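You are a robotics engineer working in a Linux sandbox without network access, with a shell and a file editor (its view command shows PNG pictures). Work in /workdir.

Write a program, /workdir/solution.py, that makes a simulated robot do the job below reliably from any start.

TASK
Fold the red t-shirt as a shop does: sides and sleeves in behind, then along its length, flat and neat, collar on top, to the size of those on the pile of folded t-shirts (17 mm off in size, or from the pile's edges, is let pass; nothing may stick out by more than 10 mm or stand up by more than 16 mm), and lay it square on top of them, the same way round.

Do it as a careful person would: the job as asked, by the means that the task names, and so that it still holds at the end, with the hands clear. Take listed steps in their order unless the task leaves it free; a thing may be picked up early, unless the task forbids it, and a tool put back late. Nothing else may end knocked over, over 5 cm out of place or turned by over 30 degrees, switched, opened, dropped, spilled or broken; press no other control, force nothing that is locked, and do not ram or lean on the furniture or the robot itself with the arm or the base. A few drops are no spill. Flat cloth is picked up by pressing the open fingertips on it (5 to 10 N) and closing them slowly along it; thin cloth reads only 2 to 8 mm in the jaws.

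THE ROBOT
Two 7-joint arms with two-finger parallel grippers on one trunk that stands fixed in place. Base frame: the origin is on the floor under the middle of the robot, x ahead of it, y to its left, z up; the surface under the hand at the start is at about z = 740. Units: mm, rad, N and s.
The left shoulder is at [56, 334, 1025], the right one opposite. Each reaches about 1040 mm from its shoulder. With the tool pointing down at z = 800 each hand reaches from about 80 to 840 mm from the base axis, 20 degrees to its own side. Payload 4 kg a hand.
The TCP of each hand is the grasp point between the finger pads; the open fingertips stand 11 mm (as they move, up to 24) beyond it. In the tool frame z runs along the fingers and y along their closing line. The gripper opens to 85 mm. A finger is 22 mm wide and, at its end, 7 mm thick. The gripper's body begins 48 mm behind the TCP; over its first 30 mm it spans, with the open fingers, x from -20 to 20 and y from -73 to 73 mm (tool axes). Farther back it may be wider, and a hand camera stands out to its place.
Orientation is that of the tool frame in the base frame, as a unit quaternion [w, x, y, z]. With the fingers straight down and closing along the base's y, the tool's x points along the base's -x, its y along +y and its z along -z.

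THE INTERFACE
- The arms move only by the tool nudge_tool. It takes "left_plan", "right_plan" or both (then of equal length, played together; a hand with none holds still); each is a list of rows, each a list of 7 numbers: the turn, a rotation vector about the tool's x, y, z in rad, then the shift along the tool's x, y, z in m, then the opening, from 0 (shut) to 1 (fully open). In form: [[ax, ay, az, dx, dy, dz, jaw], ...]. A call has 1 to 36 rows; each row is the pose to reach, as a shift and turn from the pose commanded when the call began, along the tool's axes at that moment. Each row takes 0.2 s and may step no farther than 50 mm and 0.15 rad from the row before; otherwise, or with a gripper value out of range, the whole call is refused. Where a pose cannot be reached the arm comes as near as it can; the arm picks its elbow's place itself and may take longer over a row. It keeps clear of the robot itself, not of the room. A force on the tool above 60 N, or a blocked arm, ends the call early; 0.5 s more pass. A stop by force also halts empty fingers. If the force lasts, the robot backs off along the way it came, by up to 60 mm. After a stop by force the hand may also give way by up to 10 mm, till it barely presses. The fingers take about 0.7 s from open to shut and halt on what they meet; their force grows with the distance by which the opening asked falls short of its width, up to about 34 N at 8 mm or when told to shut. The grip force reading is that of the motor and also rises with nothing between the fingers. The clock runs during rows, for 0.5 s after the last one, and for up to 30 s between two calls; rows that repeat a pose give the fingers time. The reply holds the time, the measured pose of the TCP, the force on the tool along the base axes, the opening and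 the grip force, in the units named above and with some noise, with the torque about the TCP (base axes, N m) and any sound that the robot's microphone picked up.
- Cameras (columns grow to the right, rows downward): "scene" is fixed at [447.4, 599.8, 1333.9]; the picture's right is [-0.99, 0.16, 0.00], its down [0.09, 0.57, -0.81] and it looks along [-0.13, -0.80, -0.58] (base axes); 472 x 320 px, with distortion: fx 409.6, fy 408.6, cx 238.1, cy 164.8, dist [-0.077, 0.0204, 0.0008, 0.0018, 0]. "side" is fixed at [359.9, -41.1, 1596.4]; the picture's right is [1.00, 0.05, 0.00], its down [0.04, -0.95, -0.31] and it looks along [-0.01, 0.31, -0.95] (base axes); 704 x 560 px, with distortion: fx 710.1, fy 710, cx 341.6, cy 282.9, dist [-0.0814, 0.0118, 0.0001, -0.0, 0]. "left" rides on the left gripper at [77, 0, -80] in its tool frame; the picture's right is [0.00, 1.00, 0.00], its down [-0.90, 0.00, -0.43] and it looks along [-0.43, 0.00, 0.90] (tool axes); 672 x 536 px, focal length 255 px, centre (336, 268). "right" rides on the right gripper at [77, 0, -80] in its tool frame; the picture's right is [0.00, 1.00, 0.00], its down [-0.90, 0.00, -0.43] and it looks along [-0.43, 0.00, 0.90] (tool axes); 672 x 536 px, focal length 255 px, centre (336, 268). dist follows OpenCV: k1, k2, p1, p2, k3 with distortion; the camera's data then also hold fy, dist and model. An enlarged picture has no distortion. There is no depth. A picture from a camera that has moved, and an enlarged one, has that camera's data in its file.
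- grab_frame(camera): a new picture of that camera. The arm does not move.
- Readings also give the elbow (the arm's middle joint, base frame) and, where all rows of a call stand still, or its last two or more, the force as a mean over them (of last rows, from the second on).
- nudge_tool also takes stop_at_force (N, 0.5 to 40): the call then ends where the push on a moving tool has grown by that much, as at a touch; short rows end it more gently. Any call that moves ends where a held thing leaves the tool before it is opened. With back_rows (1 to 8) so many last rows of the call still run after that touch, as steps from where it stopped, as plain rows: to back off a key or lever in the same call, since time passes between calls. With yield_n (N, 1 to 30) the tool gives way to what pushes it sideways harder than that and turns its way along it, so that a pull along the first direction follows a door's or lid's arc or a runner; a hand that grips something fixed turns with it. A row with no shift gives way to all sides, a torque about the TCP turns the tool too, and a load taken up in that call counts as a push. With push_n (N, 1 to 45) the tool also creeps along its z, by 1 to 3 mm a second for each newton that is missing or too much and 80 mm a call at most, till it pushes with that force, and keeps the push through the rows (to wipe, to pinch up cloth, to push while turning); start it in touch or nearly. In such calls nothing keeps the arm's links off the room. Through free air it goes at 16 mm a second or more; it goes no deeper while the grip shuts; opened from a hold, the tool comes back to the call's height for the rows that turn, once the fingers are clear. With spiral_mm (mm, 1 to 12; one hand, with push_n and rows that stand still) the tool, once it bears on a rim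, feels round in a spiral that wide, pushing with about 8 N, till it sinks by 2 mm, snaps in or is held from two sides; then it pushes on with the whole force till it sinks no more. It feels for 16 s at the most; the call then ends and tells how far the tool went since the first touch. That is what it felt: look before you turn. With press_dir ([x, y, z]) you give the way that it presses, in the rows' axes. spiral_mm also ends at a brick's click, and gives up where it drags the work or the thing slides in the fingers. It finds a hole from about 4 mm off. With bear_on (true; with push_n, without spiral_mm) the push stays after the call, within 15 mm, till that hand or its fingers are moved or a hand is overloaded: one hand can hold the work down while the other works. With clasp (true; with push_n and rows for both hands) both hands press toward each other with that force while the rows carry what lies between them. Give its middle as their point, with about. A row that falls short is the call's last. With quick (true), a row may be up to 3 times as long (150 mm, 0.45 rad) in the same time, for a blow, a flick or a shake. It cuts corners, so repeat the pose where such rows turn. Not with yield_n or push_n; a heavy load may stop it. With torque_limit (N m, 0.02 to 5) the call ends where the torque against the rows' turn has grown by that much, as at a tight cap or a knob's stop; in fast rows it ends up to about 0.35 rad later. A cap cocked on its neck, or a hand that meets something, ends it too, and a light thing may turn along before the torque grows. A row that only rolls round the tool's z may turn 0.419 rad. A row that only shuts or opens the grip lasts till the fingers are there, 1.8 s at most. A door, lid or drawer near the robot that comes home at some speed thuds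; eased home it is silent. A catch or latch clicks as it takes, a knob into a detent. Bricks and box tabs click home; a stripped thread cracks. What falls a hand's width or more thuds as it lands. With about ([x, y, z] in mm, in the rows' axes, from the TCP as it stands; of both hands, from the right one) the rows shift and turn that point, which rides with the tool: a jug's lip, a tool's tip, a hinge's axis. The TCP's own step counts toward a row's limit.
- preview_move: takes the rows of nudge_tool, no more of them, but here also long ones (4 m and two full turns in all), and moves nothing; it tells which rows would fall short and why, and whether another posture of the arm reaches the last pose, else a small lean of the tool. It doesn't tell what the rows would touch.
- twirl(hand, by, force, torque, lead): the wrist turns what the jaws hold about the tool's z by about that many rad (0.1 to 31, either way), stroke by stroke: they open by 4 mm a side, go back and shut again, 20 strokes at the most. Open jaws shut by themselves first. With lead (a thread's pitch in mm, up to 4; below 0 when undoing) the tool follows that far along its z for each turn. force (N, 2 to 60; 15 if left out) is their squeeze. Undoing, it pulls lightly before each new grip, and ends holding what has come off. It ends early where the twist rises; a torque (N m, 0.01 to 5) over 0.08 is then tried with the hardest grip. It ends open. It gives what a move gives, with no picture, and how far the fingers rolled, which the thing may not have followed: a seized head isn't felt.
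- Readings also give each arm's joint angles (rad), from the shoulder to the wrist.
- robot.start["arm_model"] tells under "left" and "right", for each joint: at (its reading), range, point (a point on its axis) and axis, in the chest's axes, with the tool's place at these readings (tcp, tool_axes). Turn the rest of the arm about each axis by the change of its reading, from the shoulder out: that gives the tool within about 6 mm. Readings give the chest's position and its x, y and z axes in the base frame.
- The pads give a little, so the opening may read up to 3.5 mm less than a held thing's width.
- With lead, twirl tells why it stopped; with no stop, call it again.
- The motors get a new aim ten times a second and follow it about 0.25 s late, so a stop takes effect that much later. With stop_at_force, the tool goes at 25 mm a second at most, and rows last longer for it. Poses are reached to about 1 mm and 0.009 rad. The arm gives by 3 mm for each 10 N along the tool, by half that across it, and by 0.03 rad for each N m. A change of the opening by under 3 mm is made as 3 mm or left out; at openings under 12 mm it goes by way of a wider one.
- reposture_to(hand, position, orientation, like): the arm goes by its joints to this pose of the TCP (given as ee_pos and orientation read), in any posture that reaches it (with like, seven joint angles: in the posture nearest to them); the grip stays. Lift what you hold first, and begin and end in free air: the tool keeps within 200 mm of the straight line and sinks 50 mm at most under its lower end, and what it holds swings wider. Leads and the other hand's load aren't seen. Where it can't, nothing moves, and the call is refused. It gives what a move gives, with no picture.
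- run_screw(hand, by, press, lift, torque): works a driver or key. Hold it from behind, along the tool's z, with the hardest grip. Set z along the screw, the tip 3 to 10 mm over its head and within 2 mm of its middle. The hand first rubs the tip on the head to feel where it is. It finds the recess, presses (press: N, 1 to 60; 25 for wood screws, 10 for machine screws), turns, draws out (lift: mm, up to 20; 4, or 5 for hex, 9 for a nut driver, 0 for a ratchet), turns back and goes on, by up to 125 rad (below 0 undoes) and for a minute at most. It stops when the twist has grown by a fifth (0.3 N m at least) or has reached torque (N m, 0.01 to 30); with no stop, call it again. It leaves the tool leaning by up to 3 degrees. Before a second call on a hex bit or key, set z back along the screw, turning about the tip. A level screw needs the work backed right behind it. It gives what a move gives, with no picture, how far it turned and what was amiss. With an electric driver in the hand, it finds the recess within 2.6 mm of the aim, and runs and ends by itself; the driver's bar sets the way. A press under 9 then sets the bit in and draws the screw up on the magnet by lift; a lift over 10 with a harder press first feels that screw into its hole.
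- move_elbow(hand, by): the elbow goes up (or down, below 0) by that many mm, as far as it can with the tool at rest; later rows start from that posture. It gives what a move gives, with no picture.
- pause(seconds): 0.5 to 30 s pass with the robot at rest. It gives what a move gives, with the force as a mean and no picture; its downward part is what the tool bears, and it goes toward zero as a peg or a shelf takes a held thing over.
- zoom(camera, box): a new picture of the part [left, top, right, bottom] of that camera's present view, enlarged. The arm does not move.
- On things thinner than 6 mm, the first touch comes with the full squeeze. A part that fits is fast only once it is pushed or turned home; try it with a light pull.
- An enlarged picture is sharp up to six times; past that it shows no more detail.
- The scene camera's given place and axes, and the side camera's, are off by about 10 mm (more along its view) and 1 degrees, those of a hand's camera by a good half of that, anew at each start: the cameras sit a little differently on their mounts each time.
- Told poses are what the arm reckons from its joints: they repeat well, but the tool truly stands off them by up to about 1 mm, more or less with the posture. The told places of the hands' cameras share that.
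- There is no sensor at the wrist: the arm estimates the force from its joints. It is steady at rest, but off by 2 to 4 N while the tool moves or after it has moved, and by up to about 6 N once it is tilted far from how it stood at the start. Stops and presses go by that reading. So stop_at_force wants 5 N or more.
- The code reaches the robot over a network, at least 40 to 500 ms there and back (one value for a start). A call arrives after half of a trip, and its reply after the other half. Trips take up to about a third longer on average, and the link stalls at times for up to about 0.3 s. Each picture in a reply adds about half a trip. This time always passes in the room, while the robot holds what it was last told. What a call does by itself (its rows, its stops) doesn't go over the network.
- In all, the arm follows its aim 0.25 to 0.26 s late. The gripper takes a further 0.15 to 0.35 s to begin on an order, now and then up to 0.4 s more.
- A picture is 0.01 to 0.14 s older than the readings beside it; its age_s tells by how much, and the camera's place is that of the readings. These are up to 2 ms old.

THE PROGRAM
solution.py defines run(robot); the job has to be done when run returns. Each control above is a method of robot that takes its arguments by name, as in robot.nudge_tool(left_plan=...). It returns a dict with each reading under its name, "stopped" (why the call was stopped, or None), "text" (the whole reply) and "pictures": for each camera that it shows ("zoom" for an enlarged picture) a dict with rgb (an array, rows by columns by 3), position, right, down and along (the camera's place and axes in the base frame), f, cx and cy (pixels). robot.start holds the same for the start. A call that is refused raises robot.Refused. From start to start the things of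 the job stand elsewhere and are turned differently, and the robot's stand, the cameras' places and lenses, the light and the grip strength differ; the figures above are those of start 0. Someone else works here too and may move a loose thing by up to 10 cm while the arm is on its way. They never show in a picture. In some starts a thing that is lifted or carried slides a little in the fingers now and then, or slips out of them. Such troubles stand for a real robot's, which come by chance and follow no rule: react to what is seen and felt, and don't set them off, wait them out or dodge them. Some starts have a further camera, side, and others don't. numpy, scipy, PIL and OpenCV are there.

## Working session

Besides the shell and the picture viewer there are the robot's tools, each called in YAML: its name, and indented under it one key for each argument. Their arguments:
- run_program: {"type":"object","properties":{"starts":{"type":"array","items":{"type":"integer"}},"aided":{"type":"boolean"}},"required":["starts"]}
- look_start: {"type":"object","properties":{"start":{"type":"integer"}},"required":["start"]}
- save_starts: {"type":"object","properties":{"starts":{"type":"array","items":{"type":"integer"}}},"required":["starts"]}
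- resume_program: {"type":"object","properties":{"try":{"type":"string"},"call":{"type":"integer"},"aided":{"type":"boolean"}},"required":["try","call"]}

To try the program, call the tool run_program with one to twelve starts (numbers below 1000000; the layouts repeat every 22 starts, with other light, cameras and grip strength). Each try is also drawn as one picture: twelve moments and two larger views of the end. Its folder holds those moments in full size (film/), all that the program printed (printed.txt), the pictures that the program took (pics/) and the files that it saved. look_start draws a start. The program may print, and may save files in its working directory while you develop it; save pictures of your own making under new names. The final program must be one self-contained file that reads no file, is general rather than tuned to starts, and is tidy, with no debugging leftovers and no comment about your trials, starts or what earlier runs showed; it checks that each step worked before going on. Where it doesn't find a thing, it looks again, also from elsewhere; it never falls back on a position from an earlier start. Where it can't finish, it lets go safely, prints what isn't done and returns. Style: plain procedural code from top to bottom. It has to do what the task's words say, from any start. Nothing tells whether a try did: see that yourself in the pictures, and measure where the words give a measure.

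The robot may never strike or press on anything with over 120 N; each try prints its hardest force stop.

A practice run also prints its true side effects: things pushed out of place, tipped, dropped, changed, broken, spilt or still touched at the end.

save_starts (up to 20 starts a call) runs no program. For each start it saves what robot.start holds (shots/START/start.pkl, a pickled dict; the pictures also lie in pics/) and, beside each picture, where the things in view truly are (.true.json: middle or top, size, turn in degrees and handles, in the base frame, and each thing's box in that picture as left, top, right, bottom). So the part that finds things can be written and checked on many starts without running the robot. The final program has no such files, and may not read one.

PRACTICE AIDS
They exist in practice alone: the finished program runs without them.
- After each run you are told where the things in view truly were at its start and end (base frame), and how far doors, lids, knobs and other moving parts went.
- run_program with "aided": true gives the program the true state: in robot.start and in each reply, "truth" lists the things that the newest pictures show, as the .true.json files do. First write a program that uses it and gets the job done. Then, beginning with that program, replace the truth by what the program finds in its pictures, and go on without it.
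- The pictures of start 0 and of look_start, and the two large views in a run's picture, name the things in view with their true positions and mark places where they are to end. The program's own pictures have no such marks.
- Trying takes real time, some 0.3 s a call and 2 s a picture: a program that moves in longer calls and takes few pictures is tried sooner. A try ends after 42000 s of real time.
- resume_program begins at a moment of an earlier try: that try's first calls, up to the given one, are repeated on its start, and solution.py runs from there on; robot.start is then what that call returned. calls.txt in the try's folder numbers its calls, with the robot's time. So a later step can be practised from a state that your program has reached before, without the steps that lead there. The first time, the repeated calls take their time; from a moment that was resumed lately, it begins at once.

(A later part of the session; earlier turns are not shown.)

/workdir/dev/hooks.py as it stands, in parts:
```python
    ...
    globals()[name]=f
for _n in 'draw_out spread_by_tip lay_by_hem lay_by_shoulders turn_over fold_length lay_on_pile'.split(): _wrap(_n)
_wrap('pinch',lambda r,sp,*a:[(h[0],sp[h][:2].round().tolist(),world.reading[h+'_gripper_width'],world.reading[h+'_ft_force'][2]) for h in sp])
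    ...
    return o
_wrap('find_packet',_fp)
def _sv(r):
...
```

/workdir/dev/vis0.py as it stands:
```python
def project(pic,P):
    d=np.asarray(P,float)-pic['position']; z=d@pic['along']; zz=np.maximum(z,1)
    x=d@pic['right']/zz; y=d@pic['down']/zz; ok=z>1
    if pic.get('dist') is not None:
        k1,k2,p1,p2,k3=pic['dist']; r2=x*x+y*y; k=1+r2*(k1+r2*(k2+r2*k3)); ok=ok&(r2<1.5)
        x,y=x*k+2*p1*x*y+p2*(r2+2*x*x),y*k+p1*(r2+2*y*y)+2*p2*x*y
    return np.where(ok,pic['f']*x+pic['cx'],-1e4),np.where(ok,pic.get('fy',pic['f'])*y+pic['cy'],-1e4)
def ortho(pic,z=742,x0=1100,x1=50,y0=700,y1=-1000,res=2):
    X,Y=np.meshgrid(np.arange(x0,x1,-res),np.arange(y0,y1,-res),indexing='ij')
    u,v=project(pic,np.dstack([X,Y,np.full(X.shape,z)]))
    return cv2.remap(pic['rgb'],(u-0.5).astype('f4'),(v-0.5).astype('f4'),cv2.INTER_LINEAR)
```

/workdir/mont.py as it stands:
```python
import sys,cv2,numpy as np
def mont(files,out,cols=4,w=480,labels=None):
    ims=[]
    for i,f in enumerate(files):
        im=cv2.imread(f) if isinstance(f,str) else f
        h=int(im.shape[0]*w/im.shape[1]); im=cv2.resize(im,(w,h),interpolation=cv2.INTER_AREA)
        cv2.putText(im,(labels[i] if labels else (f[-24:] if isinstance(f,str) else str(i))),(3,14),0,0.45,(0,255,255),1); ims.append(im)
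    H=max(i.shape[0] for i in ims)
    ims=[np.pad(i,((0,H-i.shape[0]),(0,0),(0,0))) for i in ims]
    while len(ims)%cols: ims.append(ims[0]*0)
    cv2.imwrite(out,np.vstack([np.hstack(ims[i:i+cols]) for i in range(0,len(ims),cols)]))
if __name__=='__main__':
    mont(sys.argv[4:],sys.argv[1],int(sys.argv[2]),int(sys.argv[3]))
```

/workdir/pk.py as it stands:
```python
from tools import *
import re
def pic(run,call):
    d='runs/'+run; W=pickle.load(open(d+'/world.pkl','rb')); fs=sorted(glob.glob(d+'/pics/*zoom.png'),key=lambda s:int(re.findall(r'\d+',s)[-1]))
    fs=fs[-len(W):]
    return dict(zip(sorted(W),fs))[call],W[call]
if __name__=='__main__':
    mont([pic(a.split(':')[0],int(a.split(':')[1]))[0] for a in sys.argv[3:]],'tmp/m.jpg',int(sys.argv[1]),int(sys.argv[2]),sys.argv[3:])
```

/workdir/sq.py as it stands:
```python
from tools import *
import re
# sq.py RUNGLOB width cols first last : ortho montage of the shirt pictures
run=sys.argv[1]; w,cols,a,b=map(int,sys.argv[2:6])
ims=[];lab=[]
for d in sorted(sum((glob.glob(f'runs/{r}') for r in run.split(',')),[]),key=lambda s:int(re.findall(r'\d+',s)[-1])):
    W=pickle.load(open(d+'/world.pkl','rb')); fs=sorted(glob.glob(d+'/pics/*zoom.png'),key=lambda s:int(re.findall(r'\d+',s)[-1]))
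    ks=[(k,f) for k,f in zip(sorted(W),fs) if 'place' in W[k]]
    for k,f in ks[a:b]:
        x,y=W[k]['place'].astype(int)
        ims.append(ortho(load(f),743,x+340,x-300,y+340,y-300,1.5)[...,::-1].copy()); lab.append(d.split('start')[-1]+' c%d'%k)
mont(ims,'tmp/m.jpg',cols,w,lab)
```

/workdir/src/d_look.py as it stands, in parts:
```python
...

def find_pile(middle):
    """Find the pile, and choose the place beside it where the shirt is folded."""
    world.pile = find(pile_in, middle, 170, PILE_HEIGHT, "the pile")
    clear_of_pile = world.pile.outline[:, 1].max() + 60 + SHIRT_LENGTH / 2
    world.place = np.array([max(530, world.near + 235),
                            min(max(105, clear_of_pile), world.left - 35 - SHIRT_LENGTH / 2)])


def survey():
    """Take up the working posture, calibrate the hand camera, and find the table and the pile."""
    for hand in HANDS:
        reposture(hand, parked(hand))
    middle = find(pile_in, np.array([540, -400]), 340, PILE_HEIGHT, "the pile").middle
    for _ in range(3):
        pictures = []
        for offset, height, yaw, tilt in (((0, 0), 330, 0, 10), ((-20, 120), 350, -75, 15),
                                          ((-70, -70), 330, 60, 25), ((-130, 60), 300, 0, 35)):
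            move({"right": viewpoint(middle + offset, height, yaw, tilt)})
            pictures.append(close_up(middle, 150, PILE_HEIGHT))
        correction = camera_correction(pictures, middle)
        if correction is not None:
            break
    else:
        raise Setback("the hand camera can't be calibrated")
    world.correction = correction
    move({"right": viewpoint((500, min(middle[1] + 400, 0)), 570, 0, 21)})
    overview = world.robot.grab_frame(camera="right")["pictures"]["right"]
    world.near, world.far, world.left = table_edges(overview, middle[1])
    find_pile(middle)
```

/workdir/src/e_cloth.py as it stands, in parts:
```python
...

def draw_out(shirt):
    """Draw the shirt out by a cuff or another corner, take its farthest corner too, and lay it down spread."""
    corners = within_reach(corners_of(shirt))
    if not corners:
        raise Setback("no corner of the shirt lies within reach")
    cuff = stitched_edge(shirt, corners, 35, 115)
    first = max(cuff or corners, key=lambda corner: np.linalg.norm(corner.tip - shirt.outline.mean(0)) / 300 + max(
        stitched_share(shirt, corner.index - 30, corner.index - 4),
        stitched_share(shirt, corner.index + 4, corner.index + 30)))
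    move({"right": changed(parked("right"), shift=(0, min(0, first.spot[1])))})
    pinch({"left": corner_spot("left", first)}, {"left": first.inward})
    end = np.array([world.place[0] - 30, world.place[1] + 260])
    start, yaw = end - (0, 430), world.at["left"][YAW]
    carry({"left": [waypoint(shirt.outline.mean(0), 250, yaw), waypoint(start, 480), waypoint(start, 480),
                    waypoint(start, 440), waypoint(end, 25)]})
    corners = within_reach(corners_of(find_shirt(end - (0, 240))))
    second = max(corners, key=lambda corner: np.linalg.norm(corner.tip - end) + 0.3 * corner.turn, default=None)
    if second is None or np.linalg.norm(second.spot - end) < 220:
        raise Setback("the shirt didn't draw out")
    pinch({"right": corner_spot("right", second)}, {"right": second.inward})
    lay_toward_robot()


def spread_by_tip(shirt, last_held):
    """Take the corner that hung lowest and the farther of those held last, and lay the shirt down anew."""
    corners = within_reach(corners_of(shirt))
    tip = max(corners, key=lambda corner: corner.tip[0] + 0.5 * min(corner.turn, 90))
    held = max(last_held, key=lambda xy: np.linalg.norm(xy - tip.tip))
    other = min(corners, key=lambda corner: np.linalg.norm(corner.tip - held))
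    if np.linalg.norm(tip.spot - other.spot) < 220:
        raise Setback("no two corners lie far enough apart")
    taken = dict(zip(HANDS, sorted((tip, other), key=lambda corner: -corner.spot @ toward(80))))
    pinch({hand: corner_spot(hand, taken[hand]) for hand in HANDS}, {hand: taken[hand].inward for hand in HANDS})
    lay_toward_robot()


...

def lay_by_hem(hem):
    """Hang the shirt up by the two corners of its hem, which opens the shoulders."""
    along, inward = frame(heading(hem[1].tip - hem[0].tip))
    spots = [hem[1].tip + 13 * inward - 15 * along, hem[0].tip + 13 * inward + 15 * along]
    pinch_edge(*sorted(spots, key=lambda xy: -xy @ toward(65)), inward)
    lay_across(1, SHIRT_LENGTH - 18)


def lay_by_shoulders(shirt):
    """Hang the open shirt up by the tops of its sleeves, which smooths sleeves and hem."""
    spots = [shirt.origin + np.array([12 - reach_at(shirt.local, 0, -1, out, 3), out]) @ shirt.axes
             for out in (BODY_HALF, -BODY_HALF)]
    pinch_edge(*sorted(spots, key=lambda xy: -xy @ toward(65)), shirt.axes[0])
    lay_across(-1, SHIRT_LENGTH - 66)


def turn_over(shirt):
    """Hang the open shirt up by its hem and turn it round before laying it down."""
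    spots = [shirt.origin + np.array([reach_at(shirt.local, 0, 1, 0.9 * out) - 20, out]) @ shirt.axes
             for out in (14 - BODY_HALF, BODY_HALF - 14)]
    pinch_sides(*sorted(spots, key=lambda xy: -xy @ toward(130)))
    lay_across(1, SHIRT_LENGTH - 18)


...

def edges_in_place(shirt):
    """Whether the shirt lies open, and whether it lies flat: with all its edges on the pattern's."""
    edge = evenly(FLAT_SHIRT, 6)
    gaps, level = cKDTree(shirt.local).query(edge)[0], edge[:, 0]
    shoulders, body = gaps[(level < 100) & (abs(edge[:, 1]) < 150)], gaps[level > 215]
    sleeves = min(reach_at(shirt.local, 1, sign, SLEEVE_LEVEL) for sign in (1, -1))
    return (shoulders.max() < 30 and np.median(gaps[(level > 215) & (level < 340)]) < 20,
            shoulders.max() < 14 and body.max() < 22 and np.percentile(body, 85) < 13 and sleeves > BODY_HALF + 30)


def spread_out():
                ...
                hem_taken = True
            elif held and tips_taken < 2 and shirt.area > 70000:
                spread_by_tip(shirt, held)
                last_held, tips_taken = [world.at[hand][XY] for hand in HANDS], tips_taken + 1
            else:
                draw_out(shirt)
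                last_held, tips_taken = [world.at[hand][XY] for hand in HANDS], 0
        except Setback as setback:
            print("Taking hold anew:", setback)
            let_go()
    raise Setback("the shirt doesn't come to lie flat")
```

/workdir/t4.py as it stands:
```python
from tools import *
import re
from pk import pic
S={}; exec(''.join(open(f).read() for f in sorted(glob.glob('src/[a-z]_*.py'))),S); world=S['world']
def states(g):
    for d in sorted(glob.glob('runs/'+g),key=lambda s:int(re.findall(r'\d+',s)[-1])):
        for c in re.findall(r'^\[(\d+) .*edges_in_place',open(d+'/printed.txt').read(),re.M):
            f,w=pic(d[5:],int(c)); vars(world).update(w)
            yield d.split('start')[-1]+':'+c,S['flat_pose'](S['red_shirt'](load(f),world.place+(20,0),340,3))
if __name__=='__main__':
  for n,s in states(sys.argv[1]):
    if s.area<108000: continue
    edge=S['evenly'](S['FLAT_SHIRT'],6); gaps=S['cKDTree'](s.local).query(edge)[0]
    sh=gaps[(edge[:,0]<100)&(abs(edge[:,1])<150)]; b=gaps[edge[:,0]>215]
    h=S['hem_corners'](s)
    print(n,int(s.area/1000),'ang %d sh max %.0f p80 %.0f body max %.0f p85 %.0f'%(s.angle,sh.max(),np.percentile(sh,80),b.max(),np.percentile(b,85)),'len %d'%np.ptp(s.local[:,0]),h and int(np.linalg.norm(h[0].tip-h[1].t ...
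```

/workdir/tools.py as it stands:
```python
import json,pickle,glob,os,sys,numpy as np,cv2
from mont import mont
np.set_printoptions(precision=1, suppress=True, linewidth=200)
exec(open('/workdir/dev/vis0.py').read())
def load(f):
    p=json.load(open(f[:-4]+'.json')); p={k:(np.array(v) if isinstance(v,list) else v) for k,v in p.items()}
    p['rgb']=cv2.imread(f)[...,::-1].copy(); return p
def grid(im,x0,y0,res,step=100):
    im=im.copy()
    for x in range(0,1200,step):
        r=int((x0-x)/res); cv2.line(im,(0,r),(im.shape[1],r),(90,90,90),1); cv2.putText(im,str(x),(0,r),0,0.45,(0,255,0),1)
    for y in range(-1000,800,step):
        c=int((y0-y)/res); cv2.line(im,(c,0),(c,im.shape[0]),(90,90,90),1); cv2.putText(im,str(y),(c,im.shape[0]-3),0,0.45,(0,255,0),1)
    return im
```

```bash
cd /workdir; cat > sm.py <<'E'
# sm.py RUNGLOB : one-line step summary per try
import sys,glob,re
for d in sorted(glob.glob('runs/'+sys.argv[1]),key=lambda s:int(re.findall(r'\d+',s)[-1])):
    o=[]; top=''
    for l in open(d+'/printed.txt'):
        l=l.strip(); m=re.match(r'\[(\d+) (\d+)s r(\d+)\]\s+(.*)',l); c,t=(m[1],m[4]) if m else ('',l)
        t=re.sub(r'(\d)\.\d+',r'\1',t).replace(', ',',')
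        k=t.split(' ')[0]
        if not t: continue
        if k=='survey': o.append('L%s v%s'%(t.split()[2],t.split()[4]))
        elif k in('draw_out','spread_by_tip','lay_by_hem','lay_by_shoulders','turn_over'): o.append({'draw_out':'D','spread_by_tip':'T','lay_by_hem':'H','lay_by_shoulders':'S','turn_over':'X'}[k]+c)
        elif k=='NOTE': o.append('!meet' if 'other arm' in t else '!block' if 'blocked' in t else '!left' if 'left the' in t or 'leaves' in t else '!'+t[7:70])
        elif k=='truth': top=re.search(r'top (\d+)',t)[1]
        elif k=='first': o.append('first'+c+t[6:])
        elif k=='sides': w=eval(t[6:].replace('] [','],['));o.append('strip%s %d+%d..%d+%d'%(c,w[0][0][0],w[0][1][0],w[0][0][-1],w[0][1][-1]))
        elif k=='find_packet': p=t.split(' '); o.append('P%s%s^%s'%(c,p[3],top)+(' vs'+''.join(p[9:]) if len(p)>8 else ''))
        elif k in('pinch','edges_in_place','camera_correction','find_pile','fold_length','lay_on_pile') and 'failed' not in t: pass
        elif l.startswith(('File','~','^')): pass
        else: o.append('<'+t[:int(sys.argv[2]) if len(sys.argv)>2 else 60].replace('Taking hold anew: ','')+'>')
    oo=[x for i,x in enumerate(o) if i==0 or x!=o[i-1]]
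    print(d.split('start')[-1]+':',' '.join(oo)[:1100])
E
python3 sm.py '030*'
```

```text
23: L1 v1 D20 T32 H38 S47 first61[99,105] strip67 90+105..100+90 P75[237,212]^788 P79[234,214]^782 <slants [22,47]> P89[205,245]^823 vs[-106,-123][102,126]-14 P95[214,245]^815 vs[-110,-123][109,127]-12
25: L3 v1 D20 H32 S41 first53[96,85] strip59 90+90..79+102 P65[230,190]^786 P69[231,187]^782 <slants [22,8]> P79[217,201]^818 vs[-110,-104][107,98]-0 P85[227,204]^813 vs[-113,-107][115,98]-1
26: L4 v0 D22 H35 S42 first56[98,102] strip62 91+98..92+86 P68[223,196]^779 P72[223,195]^778 <slants [22,47]> P84[198,202]^822 vs[-99,-106][94,99]-2 P90[216,202]^818 vs[-108,-104][106,98]-0
28: L6 v0 D20 H32 S41 H48 S55 first68[96,88] strip74 95+89..81+104 P80[217,191]^779 P84[218,190]^774 <slants [22,35]> P94[193,194]^823 vs[-95,-97][99,99]-2 P100[208,191]^814 vs[-99,-96][109,95]-0
29: L7 v1 D20 H32 S39 first51[102,104] strip57 95+87..95+92 P63[223,193]^775 P67[224,193]^774 <slants [22,8]> P77[203,200]^821 vs[-100,-97][101,103]-0 P83[219,197]^816 vs[-104,-97][114,100]-0
31: L9 v1 D20 D32 H44 D53 T66 H73 X80 D89 H102 X109 S118 first130[103,95] strip136 94+81..84+97 !meet P145[222,187]^774 P149[223,187]^774 <slants [46,11]> P161[208,195]^832 vs[-107,-95][97,100]-1 P167[214,194]^817 vs[-110,-93][102,101]-0
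33: L11 v1 D18 H31 S38 first52[104,111] <Starting over: the first side isn't folded straight>
34: L12 v0 D24 H36 S43 first55[101,94] strip61 91+95..85+103 P67[221,196]^775 P71[223,195]^773 <slants [22,20]> P81[202,206]^825 vs[-105,-95][102,111]2 P87[217,206]^814 vs[-109,-96][109,111]1
38: L16 v0 D20 H33 S40 first54[105,102] strip60 94+84..92+87 P66[218,192]^782 P70[219,193]^779 <slants [28,23]> P80[207,200]^817 vs[-104,-97][102,102]-0 P86[217,201]^814 vs[-108,-97][109,103]0
40: L18 v0 D20 X32 D41 T53 H59 X66 S75 S83 S91 S99 S108 H117 S124 H130 S137 S143 H151 S158 H164 S173 <Starting over: the shirt doesn't come to lie flat>
41: L19 v1 D20 D32 T45 H51 X60 !meet <pinch failed {'left': [403,-114,0,97,0,0,0],'right': [687,-7> <an arm fell short> X71 S80 !meet <stopped in row 6 (left hand): the arm was > D87 T99 H105 D114 H126 D135 S147 first162[97,92] strip168 107+86..89+96 P174[211,207]^778 P178[211,204]^777 <slants [25,26]> P190[201,246]^822 vs[-97,-114][104,132]-0 P196[212,246]^818 vs[-104,-114][106,132]1
264: L0 v0 D20 H33 S42 H48 S55 H61 S70 H76 S83 H91 S100 H106 S113 H119 S128 H134 S141 H147 S156 H164 <Starting over: the shirt doesn't come to lie flat>
```

```bash
cd /workdir && python3 pk.py 6 300 030_start23:79 030_start23:89 030_start23:95 030_start25:69 030_start25:79 030_start25:85 030_start26:72 030_start26:84 030_start26:90 030_start28:84 030_start28:94 030_start28:100 030_start29:67 030_start29:77 030_start29:83 030_start31:149 030_start31:161 030_start31:167 030_start34:71 030_start34:81 030_start34:87 030_start38:70 030_start38:80 030_start38:86 030_start41:178 030_start41:190 030_start41:196
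```

```text
(no output)
```

View /workdir/tmp/m.jpg

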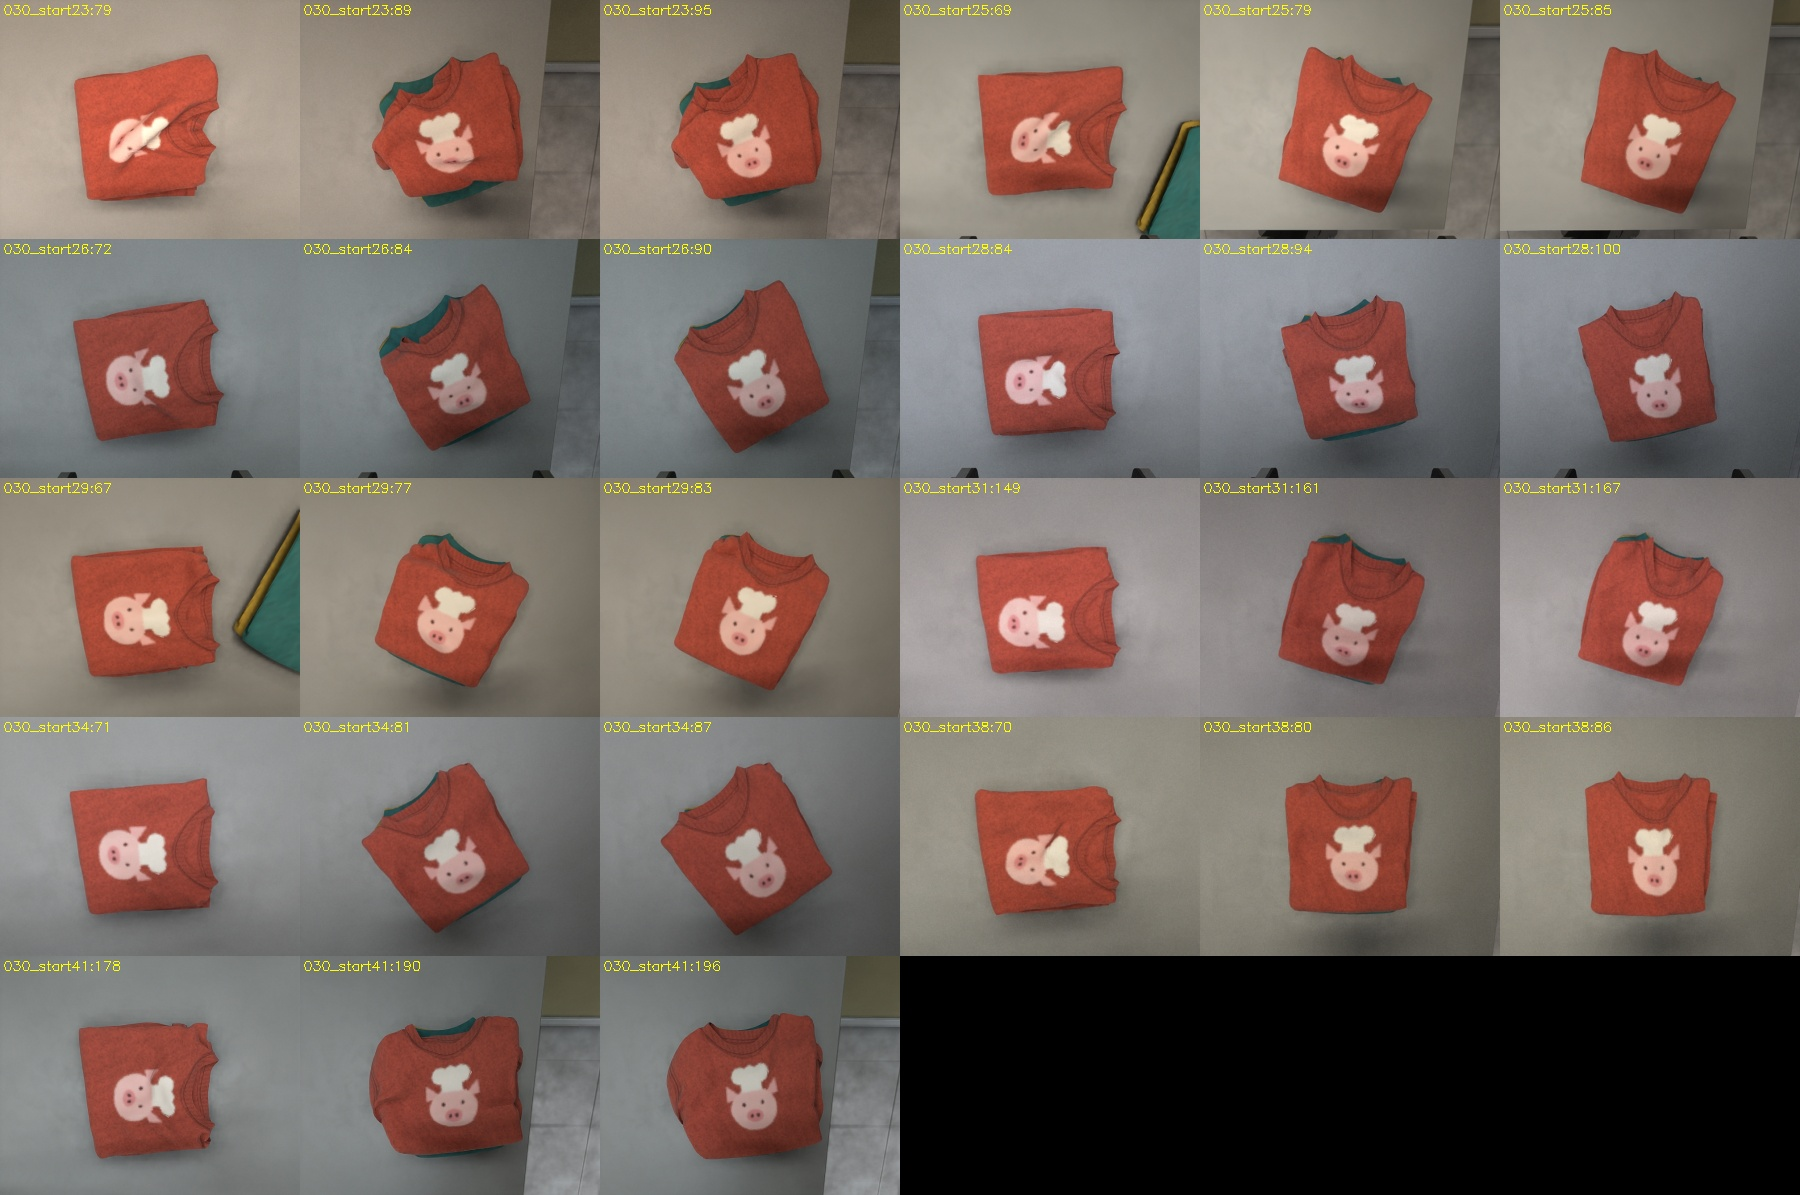

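```bash
cd /workdir && cat > pe.py <<'E'
from tools import *
import re
fs=[];lab=[]
for d in sorted(glob.glob('runs/'+sys.argv[1]),key=lambda s:int(re.findall(r'\d+',s)[-1])):
    for f in sorted(glob.glob(d+'/pics/*zoom.png'),key=lambda s:int(re.findall(r'\d+',s)[-1])):
        p=json.load(open(f[:-4]+'.json'))
        if abs(p['along'][2])<0.72 or p['position'][2]>1400: fs.append(f); lab.append(d.split('start')[-1])
mont(fs,'tmp/m.jpg',int(sys.argv[2]),int(sys.argv[3]),lab); print(len(fs))
E
python3 pe.py '030*' 4 420; for s in 23 25 29 38 41; do echo $s; grep -A9 slants runs/030_start$s/printed.txt | grep -e pinch -e truth | cut -c1-150 | head -4; grep -B6 slants runs/030_start$s/printed.txt | grep truth | head -1 | cut -c1-150; done
```

```text
9
23
[83 247s r2285]   pinch ('l', [702.0, -16.0], 4.3, 6.5) ('r', [527.0, -43.0], 7.0, 7.8)
[85 254s r2520]   truth [[692, -440, 792], [733, -575, 829], [655, -615, 857], [619, -416, 746]] [710.0, -498.0, 801.0] open 0.2 top 882.0 corners [[5
[89 263s r2672]   truth [[695, -443, 792], [735, -564, 787], [656, -617, 791], [621, -415, 741]] [707.0, -500.0, 783.0] open 0.3 top 823.0 corners [[5
[95 283s r2940]   truth [[697, -442, 793], [736, -563, 785], [660, -619, 789], [621, -415, 741]] [715.0, -498.0, 783.0] open 0.3 top 815.0 corners [[5
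[79 236s r2214]   truth [[660, -105, 750], [583, -100, 750], [531, -22, 750], [684, -46, 749]] [628.0, -114.0, 752.0] open 0.3 top 782.0 corners [[512
25
[73 218s r2107]   pinch ('l', [620.0, -20.0], 6.0, 6.3) ('r', [463.0, -28.0], 6.0, 4.6)
[75 224s r2269]   truth [[517, -268, 822], [498, -359, 827], [418, -331, 851], [498, -244, 835]] [520.0, -335.0, 821.0] open 0.2 top 889.0 corners [[3
[79 231s r2386]   truth [[520, -268, 792], [503, -355, 796], [419, -330, 789], [498, -244, 790]] [528.0, -338.0, 783.0] open 0.3 top 818.0 corners [[3
[85 252s r2719]   truth [[520, -268, 792], [504, -356, 795], [420, -330, 789], [499, -245, 790]] [533.0, -342.0, 783.0] open 0.3 top 813.0 corners [[3
[69 209s r2042]   truth [[576, -91, 751], [515, -104, 757], [505, -18, 749], [595, -64, 748]] [533.0, -121.0, 742.0] open 0.3 top 782.0 corners [[444,
29
[71 220s r2119]   pinch ('l', [693.0, -2.0], 3.5, 8.9) ('r', [528.0, -20.0], 4.9, 3.8)
[73 225s r2312]   truth [[680, -195, 783], [657, -341, 798], [602, -325, 851], [646, -283, 828]] [702.0, -309.0, 802.0] open 0.2 top 882.0 corners [[5
[77 234s r2462]   truth [[679, -195, 783], [664, -341, 783], [606, -326, 795], [653, -286, 796]] [717.0, -312.0, 783.0] open 0.2 top 821.0 corners [[5
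[83 256s r2813]   truth [[679, -195, 783], [665, -341, 783], [606, -328, 795], [653, -287, 797]] [728.0, -316.0, 783.0] open 0.3 top 816.0 corners [[5
[67 210s r2048]   truth [[652, -95, 751], [586, -85, 751], [551, -8, 753], [612, -30, 745]] [612.0, -116.0, 743.0] open 0.3 top 774.0 corners [[506, 7
38
[74 236s r2265]   pinch ('l', [683.0, -11.0], 5.1, 9.6) ('r', [522.0, -19.0], 4.8, 4.8)
[76 241s r2459]   truth [[734, -365, 811], [739, -442, 808], [645, -457, 844], [672, -416, 844]] [746.0, -409.0, 810.0] open 0.2 top 878.0 corners [[5
[80 251s r2597]   truth [[739, -366, 790], [749, -437, 790], [645, -455, 790], [671, -414, 798]] [758.0, -408.0, 783.0] open 0.3 top 817.0 corners [[5
[86 275s r2920]   truth [[742, -363, 791], [752, -438, 790], [644, -456, 790], [671, -417, 789]] [765.0, -407.0, 783.0] open 0.3 top 814.0 corners [[5
[70 225s r2193]   truth [[638, -94, 750], [587, -105, 755], [553, 0, 749], [592, -20, 761]] [604.0, -118.0, 747.0] open 0.3 top 779.0 corners [[506, 7
41
[182 584s r5069]   pinch ('l', [643.0, 11.0], 3.6, 6.2) ('r', [467.0, -3.0], 4.7, 6.0)
[184 591s r5189]   truth [[634, -393, 801], [633, -574, 831], [573, -568, 852], [565, -388, 793]] [639.0, -488.0, 799.0] open 0.2 top 884.0 corners [[
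[190 604s r5265]   truth [[634, -394, 792], [644, -574, 793], [574, -578, 790], [563, -382, 773]] [652.0, -483.0, 783.0] open 0.3 top 822.0 corners [[
[196 626s r5408]   truth [[634, -395, 783], [644, -574, 792], [575, -580, 791], [564, -382, 772]] [659.0, -482.0, 783.0] open 0.3 top 818.0 corners [[
[178 574s r5025]   truth [[615, -62, 751], [493, -69, 747], [474, 0, 752], [526, -20, 754]] [554.0, -89.0, 745.0] open 0.3 top 777.0 corners [[445, 90
```

View /workdir/tmp/m.jpg

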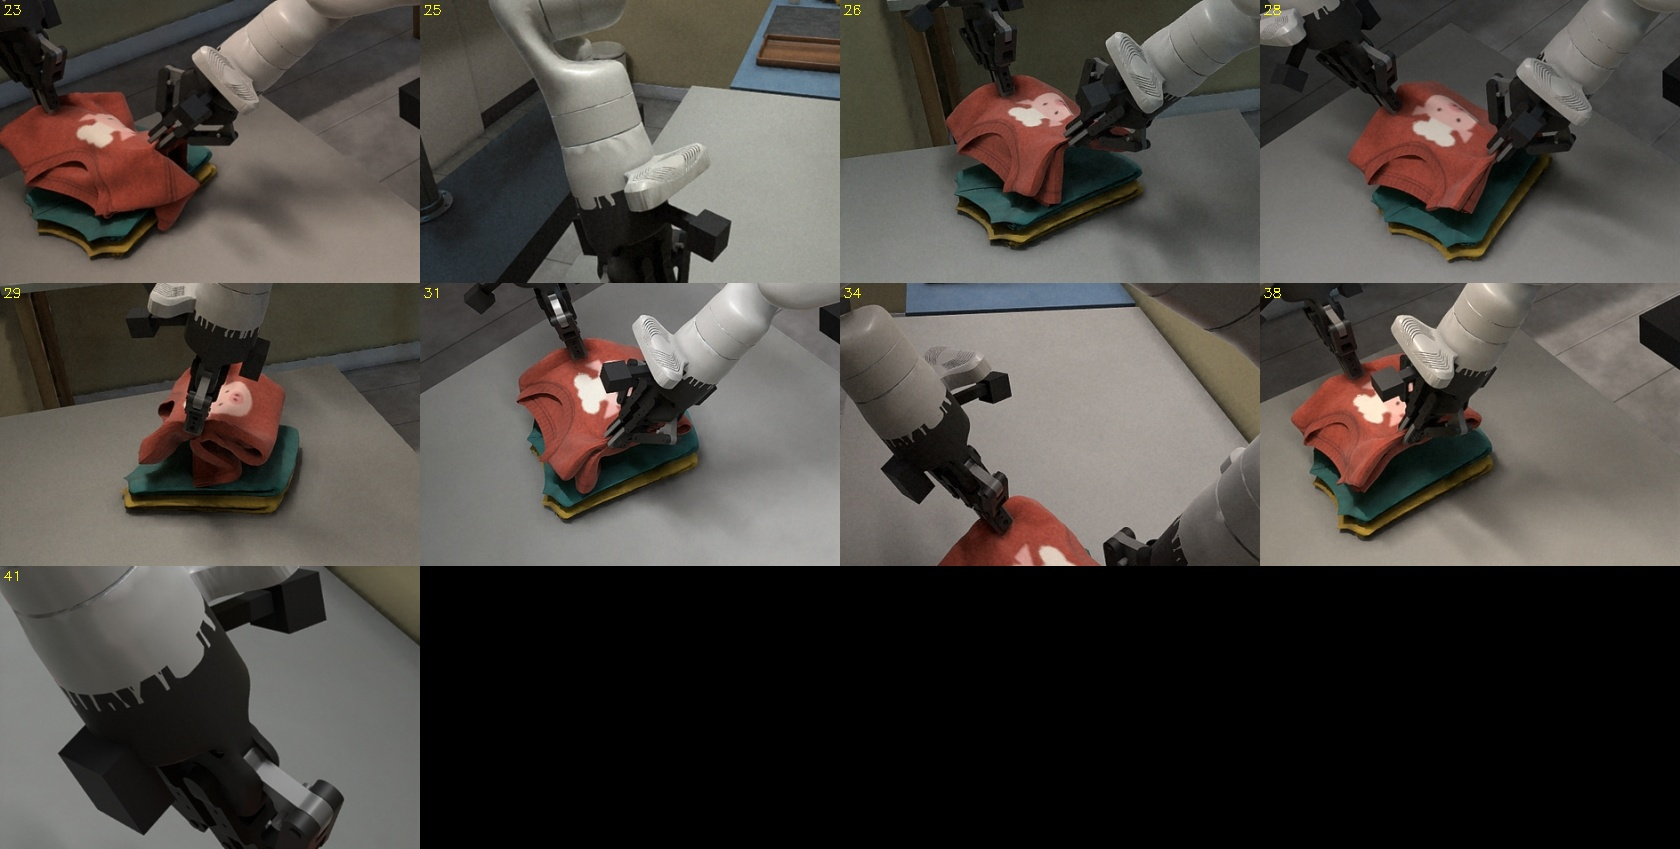

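```bash
cd /workdir && cat > t6.py <<'E'
from t4 import *
ims=[];lab=[]
for g in sys.argv[1].split(','):
  for k,(n,s) in enumerate(states(g)):
    if k<int(sys.argv[2]) or k>=int(sys.argv[3]): continue
    edge=S['evenly'](S['FLAT_SHIRT'],6); gaps=S['cKDTree'](s.local).query(edge)[0]
    sh=gaps[(edge[:,0]<100)&(abs(edge[:,1])<150)]; b=gaps[(edge[:,0]>215)]
    o=S['edges_in_place'](s)
    lab.append('%s sh%.0f b%.0f/%.0f %d%d'%(n,sh.max(),np.percentile(b,85),b.max(),*o))
    im=s.image.copy()
    if o[0]: cv2.polylines(im,[(s.origin+S['FLAT_SHIRT']@s.axes-s.corner).astype(np.int32)],True,(0,255,0),1)
    ims.append(im.swapaxes(0,1)[::-1,::-1,::-1].copy())
mont(ims,'tmp/m.jpg',int(sys.argv[4]),int(sys.argv[5]),lab); print(len(ims))
E
python3 t6.py 030_start264,030_start40,030_start31,030_start41 1 9 8 240
```

```text
32
```

View /workdir/tmp/m.jpg

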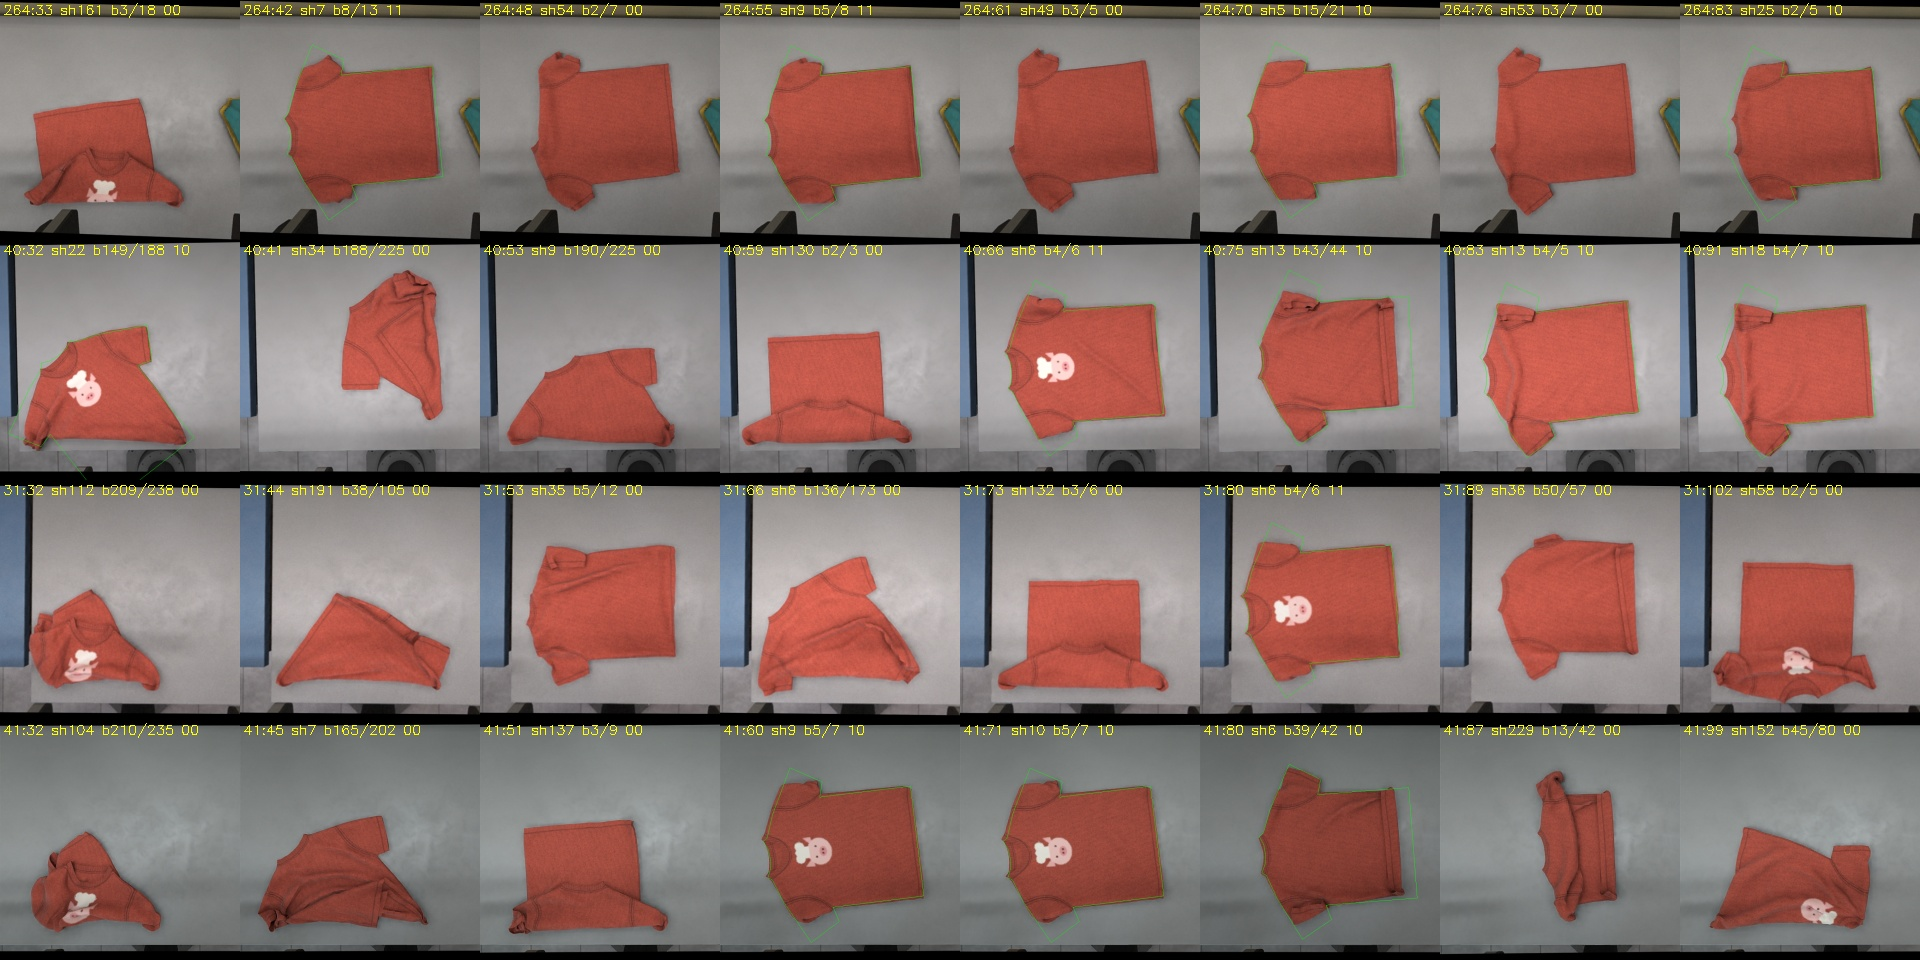

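```bash
cd /workdir && grep -h NOTE runs/030_start41/printed.txt runs/030_start31/printed.txt | sed -e 's/out of reach, approached as far as the arm can//g' -e 's/the commanded pose is now the measured one//' | cut -c1-290; for s in 31 41 26 28 23; do grep pinch runs/030_start$s/printed.txt | head -2 | tr '\n' ' '; echo; done; python3 sq.py '030_start31,030_start41,029_start19,030_start26,030_start28' 250 6 1 4
```

```text
[61 187s r1959]   NOTE ['left hand : row 14 (row 14: the arm would meet the other arm; short by 24.0 mm and 0.087 rad)'] [402.4, -89.6, 918.0] [687.5, -77.3, 914.9] [1.0, 0.7, 0.3, 1.4, -0.2, 1.2, -2.4] [0.3, 1.0, -0.3, 0.6, 0.2, 1.5, 1.2]
[64 194s r1961]   NOTE ['left hand : row 1 (row 1: the arm would meet the other arm; short by 21.0 mm and 0.07 rad)'] [402.8, -91.6, 917.9] [686.7, -76.7, 913.5] [1.0, 0.7, 0.3, 1.3, -0.2, 1.2, -2.4] [0.3, 1.1, -0.3, 0.6, 0.2, 1.5, 1.2]
[67 196s r1963]   NOTE ['left hand : row 1 (row 1: the arm would meet the other arm; short by 20.0 mm and 0.07 rad)'] [403.0, -94.9, 916.8] [687.4, -78.1, 914.9] [1.0, 0.7, 0.3, 1.3, -0.2, 1.2, -2.4] [0.3, 1.1, -0.3, 0.6, 0.2, 1.5, 1.2]
[83 250s r2419]   NOTE ['stopped in row 6 (left hand): the arm was blocked (arm near the other arm); '] [665.2, 173.4, 941.5] [353.5, 151.5, 942.0] [0.3, 0.8, 0.0, 0.9, -0.0, 1.4, -0.3] [1.0, 0.7, -0.1, 1.2, 0.0, 1.2, -1.0]
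[137 504s r4563]   NOTE ['right hand : row 8 (row 8: the arm would meet the other arm; short by 23.0 mm and 0.0 rad)'] [602.9, 232.8, 914.6] [457.2, 207.5, 930.1] [0.1, 0.8, -0.1, 1.2, 0.1, 1.3, -0.3] [1.1, 0.9, 0.5, 0.8, -0.3, 1.4, -0.8]
[23 64s r219]   pinch ('l', [493.0, -53.0], 8.0, 10.3) [28 82s r661]   pinch ('r', [578.0, 59.0], 3.2, 2.7) 
[23 56s r89]   pinch ('l', [533.0, 21.0], 5.0, 9.8) [28 72s r484]   pinch ('r', [558.0, 113.0], 2.9, 1.9) 
[25 65s r108]   pinch ('l', [438.0, -103.0], 3.1, 4.3) [31 86s r617]   pinch ('r', [424.0, -22.0], 4.0, 4.8) 
[23 60s r94]   pinch ('l', [484.0, -122.0], 3.2, 3.9) [28 78s r658]   pinch ('r', [582.0, -150.0], 2.9, 4.9) 
[23 57s r191]   pinch ('l', [506.0, -49.0], 5.5, 4.5) [28 73s r562]   pinch ('r', [505.0, -34.0], 2.7, 2.2) 
```

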